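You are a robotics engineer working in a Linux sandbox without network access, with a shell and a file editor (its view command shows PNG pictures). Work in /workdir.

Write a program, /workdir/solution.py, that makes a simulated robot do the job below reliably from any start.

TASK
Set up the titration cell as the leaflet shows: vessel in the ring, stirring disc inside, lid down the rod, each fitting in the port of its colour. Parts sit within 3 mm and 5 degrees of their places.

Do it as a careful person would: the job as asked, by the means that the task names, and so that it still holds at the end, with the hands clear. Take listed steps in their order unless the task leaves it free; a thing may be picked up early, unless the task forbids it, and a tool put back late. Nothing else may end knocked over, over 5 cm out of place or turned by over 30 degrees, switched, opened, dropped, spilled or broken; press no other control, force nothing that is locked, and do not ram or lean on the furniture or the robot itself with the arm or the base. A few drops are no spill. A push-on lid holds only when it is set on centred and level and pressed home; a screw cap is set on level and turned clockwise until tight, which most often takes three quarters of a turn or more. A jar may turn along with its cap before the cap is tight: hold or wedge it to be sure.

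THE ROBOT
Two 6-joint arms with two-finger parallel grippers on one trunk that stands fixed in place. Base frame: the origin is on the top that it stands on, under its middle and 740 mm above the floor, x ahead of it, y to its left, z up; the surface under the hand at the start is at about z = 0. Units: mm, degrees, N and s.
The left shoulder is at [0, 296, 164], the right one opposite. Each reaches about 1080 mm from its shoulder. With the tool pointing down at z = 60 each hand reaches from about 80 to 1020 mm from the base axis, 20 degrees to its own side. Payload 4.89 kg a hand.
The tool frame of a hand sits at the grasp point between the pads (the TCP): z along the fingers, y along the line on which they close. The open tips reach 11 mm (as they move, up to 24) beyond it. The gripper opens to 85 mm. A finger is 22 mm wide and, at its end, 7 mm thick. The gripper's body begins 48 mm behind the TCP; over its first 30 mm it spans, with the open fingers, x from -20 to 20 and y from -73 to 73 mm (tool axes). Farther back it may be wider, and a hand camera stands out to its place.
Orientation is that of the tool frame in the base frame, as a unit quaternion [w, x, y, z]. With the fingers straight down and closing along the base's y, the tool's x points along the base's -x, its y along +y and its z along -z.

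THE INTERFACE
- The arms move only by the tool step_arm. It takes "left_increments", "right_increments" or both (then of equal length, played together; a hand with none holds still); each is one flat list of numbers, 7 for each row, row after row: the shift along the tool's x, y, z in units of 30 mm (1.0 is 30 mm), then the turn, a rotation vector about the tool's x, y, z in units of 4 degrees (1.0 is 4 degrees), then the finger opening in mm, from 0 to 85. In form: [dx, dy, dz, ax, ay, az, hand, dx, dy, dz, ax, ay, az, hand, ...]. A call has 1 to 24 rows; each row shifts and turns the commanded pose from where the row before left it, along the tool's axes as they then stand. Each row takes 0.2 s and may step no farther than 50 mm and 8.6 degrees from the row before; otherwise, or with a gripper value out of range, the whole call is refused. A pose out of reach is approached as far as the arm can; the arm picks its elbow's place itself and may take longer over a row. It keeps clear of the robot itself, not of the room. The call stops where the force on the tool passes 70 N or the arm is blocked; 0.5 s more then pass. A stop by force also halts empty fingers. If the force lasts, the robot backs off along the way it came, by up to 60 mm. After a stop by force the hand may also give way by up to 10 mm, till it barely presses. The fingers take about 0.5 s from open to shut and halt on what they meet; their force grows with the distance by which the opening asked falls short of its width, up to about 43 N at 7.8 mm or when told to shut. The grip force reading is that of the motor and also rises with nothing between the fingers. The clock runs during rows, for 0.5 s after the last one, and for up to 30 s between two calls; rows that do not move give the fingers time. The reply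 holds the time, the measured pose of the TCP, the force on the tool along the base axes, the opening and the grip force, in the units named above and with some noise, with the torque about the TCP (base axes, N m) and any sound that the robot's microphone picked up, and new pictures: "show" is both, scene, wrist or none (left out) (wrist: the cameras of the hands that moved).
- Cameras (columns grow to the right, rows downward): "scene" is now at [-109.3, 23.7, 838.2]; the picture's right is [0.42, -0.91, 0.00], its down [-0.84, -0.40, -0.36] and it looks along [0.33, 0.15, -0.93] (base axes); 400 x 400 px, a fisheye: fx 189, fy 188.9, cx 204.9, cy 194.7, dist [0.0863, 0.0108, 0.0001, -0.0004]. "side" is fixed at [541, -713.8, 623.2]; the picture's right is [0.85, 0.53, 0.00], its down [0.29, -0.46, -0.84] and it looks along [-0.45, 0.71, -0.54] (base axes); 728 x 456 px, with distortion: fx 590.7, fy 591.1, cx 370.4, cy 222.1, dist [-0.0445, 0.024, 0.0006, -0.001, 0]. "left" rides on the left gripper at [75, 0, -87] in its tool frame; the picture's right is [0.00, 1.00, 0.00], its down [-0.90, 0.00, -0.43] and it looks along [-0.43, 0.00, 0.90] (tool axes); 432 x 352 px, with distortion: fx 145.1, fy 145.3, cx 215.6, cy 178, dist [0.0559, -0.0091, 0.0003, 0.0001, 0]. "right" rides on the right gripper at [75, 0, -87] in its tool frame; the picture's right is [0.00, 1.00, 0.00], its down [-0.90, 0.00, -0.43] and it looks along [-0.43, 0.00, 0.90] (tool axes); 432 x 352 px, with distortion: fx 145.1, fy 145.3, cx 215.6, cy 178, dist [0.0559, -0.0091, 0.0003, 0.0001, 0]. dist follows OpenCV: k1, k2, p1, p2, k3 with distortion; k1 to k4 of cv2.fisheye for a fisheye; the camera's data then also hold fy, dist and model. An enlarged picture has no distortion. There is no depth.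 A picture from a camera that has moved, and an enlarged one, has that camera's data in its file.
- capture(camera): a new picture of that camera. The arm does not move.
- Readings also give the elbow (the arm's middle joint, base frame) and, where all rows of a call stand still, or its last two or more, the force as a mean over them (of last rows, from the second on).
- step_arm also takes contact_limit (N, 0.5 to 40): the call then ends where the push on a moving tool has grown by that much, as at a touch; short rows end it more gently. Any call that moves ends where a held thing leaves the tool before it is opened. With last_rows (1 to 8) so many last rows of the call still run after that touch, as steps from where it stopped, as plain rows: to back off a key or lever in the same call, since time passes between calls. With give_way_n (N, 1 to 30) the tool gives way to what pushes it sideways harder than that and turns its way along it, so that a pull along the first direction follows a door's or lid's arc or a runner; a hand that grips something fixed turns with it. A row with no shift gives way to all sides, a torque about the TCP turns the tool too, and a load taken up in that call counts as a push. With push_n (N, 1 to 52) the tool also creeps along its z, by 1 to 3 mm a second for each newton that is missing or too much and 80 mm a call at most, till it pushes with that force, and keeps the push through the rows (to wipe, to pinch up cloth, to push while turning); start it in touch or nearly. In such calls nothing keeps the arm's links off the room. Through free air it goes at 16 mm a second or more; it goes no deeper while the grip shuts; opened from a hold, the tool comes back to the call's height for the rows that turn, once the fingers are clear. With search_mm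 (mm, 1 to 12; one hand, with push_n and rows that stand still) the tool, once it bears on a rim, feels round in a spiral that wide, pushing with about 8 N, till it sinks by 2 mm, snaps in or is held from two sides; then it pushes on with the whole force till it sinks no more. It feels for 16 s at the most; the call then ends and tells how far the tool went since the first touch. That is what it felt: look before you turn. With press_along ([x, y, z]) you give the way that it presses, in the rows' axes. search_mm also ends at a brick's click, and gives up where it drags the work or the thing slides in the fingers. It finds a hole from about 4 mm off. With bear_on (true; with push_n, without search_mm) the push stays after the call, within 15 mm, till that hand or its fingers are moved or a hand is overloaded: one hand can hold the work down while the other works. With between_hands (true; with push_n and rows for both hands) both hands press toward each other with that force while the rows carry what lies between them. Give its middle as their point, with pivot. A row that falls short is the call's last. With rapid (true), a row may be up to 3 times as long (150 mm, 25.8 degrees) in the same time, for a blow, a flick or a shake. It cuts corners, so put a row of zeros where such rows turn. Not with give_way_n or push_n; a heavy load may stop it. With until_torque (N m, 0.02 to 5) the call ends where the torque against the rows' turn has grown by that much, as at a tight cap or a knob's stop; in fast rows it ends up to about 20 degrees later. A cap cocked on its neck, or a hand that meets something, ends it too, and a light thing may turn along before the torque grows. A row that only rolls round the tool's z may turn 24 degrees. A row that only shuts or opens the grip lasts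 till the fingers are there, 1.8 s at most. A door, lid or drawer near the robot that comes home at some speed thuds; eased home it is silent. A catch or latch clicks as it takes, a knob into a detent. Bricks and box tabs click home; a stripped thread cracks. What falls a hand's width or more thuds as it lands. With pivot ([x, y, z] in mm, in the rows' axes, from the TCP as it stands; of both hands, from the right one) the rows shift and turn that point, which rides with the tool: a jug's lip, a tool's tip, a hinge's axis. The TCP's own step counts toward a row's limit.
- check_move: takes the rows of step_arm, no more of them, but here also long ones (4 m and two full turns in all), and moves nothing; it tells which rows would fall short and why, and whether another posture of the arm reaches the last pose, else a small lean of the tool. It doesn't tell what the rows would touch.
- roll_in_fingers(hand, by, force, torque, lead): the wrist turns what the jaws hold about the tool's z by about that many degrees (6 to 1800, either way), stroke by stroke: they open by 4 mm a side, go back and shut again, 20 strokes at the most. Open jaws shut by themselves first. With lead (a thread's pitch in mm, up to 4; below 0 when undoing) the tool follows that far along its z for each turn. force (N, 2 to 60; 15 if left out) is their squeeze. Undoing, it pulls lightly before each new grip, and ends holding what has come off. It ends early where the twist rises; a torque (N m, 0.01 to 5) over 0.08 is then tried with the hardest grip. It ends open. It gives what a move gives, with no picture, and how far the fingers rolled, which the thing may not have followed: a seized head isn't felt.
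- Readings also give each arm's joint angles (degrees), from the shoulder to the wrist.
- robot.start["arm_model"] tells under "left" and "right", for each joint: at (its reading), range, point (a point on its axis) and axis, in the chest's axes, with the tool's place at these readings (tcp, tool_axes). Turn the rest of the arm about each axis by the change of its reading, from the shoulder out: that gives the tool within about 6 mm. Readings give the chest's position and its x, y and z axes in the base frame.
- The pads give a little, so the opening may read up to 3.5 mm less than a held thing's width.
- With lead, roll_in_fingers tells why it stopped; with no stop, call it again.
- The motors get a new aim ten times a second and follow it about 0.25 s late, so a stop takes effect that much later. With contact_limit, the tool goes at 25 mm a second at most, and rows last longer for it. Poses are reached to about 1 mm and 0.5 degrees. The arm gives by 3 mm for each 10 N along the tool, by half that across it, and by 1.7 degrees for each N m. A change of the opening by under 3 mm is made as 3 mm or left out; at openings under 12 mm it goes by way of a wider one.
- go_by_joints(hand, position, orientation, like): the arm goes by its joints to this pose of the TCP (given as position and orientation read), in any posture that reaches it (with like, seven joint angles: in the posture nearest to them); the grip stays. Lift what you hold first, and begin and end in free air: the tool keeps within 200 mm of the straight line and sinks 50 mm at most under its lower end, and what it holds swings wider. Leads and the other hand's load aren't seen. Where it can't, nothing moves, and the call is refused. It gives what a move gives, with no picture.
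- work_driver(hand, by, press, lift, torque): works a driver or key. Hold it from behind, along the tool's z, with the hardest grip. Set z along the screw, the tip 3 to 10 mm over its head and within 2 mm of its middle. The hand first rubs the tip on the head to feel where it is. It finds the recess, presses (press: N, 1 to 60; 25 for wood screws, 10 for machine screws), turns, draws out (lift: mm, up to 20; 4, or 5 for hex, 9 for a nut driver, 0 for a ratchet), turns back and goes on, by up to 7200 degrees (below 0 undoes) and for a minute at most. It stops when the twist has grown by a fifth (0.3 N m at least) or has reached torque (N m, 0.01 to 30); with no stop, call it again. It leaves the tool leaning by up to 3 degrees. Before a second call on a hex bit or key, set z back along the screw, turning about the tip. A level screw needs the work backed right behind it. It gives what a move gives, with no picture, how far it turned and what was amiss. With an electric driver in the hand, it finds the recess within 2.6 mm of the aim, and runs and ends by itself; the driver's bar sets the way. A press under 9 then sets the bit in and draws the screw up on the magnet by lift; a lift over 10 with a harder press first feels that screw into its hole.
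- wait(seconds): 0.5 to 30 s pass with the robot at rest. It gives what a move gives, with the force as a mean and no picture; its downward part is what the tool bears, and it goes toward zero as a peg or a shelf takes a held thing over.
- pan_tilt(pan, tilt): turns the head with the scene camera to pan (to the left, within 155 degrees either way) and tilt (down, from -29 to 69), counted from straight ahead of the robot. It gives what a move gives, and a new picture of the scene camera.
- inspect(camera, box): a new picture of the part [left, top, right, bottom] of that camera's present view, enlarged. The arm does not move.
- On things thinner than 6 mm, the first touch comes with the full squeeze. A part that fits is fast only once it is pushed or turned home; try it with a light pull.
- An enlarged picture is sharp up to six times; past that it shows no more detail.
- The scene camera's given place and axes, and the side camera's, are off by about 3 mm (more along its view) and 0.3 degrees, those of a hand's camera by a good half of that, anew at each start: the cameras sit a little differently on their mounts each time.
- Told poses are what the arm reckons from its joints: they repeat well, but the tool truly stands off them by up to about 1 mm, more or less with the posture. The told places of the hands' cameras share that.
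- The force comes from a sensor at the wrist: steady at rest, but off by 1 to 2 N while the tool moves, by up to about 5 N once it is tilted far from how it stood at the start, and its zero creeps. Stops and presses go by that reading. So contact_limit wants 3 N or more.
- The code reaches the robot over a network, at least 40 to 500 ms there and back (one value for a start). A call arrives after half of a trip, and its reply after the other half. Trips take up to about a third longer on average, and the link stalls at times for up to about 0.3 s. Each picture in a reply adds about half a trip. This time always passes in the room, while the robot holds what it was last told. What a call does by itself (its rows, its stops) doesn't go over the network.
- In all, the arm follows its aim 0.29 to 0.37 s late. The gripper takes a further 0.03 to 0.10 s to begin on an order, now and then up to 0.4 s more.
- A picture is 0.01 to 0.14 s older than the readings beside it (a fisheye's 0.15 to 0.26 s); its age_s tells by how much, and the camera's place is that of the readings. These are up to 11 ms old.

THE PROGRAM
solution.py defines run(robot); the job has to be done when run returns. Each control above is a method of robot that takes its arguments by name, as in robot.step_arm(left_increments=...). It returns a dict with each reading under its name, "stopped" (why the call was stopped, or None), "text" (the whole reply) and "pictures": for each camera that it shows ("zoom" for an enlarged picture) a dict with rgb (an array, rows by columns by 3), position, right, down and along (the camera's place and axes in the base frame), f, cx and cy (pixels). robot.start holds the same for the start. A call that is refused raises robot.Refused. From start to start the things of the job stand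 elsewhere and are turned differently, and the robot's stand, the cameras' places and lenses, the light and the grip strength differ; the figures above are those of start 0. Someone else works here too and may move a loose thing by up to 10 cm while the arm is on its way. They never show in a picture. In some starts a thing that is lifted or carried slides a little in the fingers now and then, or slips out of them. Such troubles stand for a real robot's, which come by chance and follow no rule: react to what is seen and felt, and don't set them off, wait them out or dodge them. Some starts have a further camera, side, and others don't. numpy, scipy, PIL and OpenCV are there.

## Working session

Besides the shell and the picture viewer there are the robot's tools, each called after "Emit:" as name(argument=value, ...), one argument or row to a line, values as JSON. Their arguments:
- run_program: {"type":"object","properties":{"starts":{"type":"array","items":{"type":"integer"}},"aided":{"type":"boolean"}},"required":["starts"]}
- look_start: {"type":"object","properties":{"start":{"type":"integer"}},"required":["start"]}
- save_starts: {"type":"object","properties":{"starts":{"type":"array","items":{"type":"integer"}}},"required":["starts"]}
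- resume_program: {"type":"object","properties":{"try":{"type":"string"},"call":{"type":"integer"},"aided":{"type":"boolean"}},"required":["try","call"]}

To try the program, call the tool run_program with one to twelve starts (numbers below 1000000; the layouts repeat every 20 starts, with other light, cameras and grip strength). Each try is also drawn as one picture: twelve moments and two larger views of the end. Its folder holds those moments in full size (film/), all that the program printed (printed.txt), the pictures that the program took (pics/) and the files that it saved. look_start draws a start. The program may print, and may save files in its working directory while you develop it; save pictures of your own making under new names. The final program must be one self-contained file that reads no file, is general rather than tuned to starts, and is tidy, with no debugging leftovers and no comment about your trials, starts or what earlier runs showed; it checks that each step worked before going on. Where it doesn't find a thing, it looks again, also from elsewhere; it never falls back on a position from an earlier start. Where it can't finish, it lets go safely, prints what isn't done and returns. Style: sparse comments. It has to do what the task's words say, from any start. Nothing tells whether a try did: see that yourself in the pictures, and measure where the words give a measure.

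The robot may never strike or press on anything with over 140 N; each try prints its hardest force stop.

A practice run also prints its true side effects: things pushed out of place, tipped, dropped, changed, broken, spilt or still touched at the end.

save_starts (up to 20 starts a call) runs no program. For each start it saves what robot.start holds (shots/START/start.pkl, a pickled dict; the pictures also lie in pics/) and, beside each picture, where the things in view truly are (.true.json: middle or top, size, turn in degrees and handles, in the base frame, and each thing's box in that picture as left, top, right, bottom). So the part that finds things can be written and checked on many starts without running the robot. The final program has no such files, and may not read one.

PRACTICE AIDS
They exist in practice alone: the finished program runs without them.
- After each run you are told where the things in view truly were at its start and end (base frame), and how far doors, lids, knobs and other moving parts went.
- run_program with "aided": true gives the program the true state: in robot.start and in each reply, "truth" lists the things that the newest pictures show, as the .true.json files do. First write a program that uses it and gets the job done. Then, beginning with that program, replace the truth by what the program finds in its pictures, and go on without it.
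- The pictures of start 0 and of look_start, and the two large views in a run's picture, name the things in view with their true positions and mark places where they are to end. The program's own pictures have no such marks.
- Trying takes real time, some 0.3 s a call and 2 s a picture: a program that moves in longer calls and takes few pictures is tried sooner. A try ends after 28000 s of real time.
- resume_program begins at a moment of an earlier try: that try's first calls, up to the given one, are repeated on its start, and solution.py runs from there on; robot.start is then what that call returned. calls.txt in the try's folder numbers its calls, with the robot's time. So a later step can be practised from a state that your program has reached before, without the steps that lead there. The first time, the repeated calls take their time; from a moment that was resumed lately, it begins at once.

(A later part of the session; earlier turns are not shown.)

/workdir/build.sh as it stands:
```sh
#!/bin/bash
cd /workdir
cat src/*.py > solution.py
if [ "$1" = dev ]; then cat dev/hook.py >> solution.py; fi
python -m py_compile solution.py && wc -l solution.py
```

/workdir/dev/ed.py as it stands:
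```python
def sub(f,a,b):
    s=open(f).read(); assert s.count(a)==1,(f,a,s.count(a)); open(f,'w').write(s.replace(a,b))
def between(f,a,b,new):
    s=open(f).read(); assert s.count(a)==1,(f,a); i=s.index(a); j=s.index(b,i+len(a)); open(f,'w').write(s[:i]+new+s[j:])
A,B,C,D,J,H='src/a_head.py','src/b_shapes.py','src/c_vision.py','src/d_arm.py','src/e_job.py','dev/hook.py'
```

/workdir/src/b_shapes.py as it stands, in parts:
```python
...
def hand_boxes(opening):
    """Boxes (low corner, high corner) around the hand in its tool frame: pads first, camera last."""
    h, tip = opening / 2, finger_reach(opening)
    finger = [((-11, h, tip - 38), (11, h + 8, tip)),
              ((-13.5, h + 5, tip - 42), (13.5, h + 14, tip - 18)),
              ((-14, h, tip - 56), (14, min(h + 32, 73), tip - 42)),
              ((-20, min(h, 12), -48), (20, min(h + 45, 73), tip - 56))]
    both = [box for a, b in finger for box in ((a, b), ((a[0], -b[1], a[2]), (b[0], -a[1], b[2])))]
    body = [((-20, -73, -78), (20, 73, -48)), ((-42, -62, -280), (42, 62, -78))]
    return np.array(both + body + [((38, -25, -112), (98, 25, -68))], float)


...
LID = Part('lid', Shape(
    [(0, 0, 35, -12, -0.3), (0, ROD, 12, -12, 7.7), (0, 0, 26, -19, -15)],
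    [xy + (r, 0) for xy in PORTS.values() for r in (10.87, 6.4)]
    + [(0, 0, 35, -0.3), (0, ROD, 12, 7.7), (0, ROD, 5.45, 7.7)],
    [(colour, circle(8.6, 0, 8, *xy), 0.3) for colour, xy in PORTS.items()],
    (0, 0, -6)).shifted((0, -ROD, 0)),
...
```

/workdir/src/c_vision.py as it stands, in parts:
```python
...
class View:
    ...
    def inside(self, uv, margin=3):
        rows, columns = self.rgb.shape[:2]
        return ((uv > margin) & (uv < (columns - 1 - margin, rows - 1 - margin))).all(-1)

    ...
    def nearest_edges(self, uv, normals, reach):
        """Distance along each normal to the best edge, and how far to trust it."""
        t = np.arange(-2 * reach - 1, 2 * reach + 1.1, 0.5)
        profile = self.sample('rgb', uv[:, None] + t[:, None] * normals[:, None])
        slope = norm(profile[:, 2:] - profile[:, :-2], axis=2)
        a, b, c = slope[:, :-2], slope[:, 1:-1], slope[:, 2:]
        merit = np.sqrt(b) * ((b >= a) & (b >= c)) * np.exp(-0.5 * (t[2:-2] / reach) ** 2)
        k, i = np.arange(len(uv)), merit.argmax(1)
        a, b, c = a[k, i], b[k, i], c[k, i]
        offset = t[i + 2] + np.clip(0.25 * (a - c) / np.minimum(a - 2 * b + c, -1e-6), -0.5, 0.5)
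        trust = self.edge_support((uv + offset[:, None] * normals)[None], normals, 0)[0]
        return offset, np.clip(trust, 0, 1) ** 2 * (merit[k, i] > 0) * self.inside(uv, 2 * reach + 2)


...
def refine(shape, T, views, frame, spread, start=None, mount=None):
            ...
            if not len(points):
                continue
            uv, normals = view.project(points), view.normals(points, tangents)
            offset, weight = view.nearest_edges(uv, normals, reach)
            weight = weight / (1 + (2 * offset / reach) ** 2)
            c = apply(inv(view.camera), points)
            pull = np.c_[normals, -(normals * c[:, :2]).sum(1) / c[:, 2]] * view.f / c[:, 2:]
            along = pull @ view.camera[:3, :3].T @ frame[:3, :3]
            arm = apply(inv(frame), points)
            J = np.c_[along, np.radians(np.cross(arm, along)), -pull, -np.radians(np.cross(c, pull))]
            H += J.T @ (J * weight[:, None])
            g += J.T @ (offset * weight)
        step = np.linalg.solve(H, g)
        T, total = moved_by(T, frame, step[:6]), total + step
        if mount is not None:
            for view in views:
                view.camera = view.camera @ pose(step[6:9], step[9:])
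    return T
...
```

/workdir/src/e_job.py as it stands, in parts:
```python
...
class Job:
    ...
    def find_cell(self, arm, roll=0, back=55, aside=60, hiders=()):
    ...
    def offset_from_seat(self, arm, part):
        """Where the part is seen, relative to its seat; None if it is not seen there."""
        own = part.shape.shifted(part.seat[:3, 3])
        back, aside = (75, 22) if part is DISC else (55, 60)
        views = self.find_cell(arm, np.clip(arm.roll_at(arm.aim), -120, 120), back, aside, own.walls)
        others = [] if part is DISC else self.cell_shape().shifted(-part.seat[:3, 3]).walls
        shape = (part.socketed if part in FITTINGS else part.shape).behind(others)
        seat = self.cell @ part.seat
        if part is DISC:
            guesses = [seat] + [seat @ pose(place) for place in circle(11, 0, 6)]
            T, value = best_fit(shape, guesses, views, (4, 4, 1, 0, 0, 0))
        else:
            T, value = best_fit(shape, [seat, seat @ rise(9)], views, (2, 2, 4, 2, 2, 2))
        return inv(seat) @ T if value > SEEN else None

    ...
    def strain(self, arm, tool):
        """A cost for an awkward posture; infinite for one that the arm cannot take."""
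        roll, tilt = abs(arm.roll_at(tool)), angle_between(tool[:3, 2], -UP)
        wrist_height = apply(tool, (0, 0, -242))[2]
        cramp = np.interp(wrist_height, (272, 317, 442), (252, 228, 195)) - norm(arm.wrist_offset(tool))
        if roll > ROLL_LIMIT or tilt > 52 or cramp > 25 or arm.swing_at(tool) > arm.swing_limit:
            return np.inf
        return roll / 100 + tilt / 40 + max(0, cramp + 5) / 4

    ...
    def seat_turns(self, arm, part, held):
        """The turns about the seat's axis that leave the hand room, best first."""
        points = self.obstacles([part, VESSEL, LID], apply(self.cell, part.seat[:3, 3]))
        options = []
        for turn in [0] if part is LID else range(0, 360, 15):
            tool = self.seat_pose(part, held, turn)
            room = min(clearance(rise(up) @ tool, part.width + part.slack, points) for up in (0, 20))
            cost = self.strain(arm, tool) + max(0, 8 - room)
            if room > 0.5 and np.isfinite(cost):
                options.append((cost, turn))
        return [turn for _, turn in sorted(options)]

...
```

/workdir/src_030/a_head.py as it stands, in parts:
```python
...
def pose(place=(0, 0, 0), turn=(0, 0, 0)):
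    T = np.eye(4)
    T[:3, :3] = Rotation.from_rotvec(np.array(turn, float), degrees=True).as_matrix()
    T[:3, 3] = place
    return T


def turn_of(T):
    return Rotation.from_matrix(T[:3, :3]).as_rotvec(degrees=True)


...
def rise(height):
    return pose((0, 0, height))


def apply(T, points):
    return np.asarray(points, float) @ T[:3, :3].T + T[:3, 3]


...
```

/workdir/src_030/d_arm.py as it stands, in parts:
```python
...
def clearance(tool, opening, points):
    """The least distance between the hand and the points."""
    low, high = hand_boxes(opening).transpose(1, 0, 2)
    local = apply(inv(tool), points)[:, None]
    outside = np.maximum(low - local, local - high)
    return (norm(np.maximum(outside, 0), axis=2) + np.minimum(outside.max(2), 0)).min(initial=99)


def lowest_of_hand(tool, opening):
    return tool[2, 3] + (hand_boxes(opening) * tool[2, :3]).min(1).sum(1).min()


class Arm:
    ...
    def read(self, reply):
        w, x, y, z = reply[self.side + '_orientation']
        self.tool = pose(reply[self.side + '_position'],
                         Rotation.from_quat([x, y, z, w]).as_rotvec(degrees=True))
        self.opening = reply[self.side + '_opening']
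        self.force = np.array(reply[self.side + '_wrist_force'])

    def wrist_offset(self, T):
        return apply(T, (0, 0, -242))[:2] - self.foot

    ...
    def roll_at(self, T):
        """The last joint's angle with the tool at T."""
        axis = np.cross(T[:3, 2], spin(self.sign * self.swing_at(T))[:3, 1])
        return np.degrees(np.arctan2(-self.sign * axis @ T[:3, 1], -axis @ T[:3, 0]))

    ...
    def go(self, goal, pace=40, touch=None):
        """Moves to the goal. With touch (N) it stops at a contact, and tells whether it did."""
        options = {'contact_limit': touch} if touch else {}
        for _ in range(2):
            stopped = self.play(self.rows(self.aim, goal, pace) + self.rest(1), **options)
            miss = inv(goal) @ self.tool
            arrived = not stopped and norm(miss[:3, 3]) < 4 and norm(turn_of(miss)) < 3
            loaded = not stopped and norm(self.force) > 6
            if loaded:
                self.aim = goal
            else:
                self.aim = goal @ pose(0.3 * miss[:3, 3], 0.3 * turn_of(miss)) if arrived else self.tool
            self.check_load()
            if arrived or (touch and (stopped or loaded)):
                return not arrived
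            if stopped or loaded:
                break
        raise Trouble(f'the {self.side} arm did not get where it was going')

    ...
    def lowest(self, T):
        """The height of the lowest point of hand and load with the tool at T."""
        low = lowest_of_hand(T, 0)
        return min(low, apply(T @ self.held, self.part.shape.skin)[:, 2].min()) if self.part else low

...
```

```bash
cd /workdir && cat > /tmp/e.py <<'E'
exec(open('dev/ed.py').read())
sub(B,'''"""Boxes (low corner, high corner) around the hand in its tool frame: pads first, camera last."""''','''"""Boxes (low corner, high corner) around the hand in its tool frame; the camera's last."""''')
sub(C,'''        return offset, np.clip(trust, 0, 1) ** 2 * (merit[k, i] > 0) * self.inside(uv, 2 * reach + 2)''',
'''        valid = (merit[k, i] > 0) & self.inside(uv, 2 * reach + 2)
        return offset, valid * np.clip(trust, 0, 1) ** 2''')
sub(C,'''            arm = apply(inv(frame), points)
            J = np.c_[along, np.radians(np.cross(arm, along)), -pull, -np.radians(np.cross(c, pull))]''',
'''            about = np.radians(np.cross(apply(inv(frame), points), along))
            J = np.c_[along, about, -pull, -np.radians(np.cross(c, pull))]''')
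sub(D,'''                self.aim = goal
            else:
                self.aim = goal @ pose(0.3 * miss[:3, 3], 0.3 * turn_of(miss)) if arrived else self.tool''',
'''                self.aim = goal
            elif arrived:
                self.aim = goal @ pose(0.3 * miss[:3, 3], 0.3 * turn_of(miss))
            else:
                self.aim = self.tool''')
sub(D,'''        low = lowest_of_hand(T, 0)
        return min(low, apply(T @ self.held, self.part.shape.skin)[:, 2].min()) if self.part else low''',
'''        load = apply(T @ self.held, self.part.shape.skin)[:, 2] if self.part else []
        return min([lowest_of_hand(T, 0), *load])''')
sub(J,'''        views = self.find_cell(arm, np.clip(arm.roll_at(arm.aim), -120, 120), back, aside, own.walls)''',
'''        roll = np.clip(arm.roll_at(arm.aim), -120, 120)
        views = self.find_cell(arm, roll, back, aside, own.walls)''')
sub(J,'''        cramp = np.interp(wrist_height, (272, 317, 442), (252, 228, 195)) - norm(arm.wrist_offset(tool))''',
'''        nearest = np.interp(wrist_height, (272, 317, 442), (252, 228, 195))
        cramp = nearest - norm(arm.wrist_offset(tool))''')
sub(J,'''            room = min(clearance(rise(up) @ tool, part.width + part.slack, points) for up in (0, 20))''',
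'''            room = min(clearance(T, part.width + part.slack, points) for T in (tool, rise(20) @ tool))''')
sub(J,'''            room = min(clearance(T, part.width + part.slack, points) for T in (tool, rise(20) @ tool))''',
'''            room = min(clearance(rise(up) @ tool, opening, points) for up in (0, 20))''')
sub(J,'''        options = []
        for turn in [0] if part is LID else range(0, 360, 15):''','''        opening, options = part.width + part.slack, []
        for turn in [0] if part is LID else range(0, 360, 15):''')
E
python /tmp/e.py; awk 'length>100 {print FILENAME":"FNR": "$0}' src/*.py; ./build.sh dev
```

```text
1390 solution.py
```

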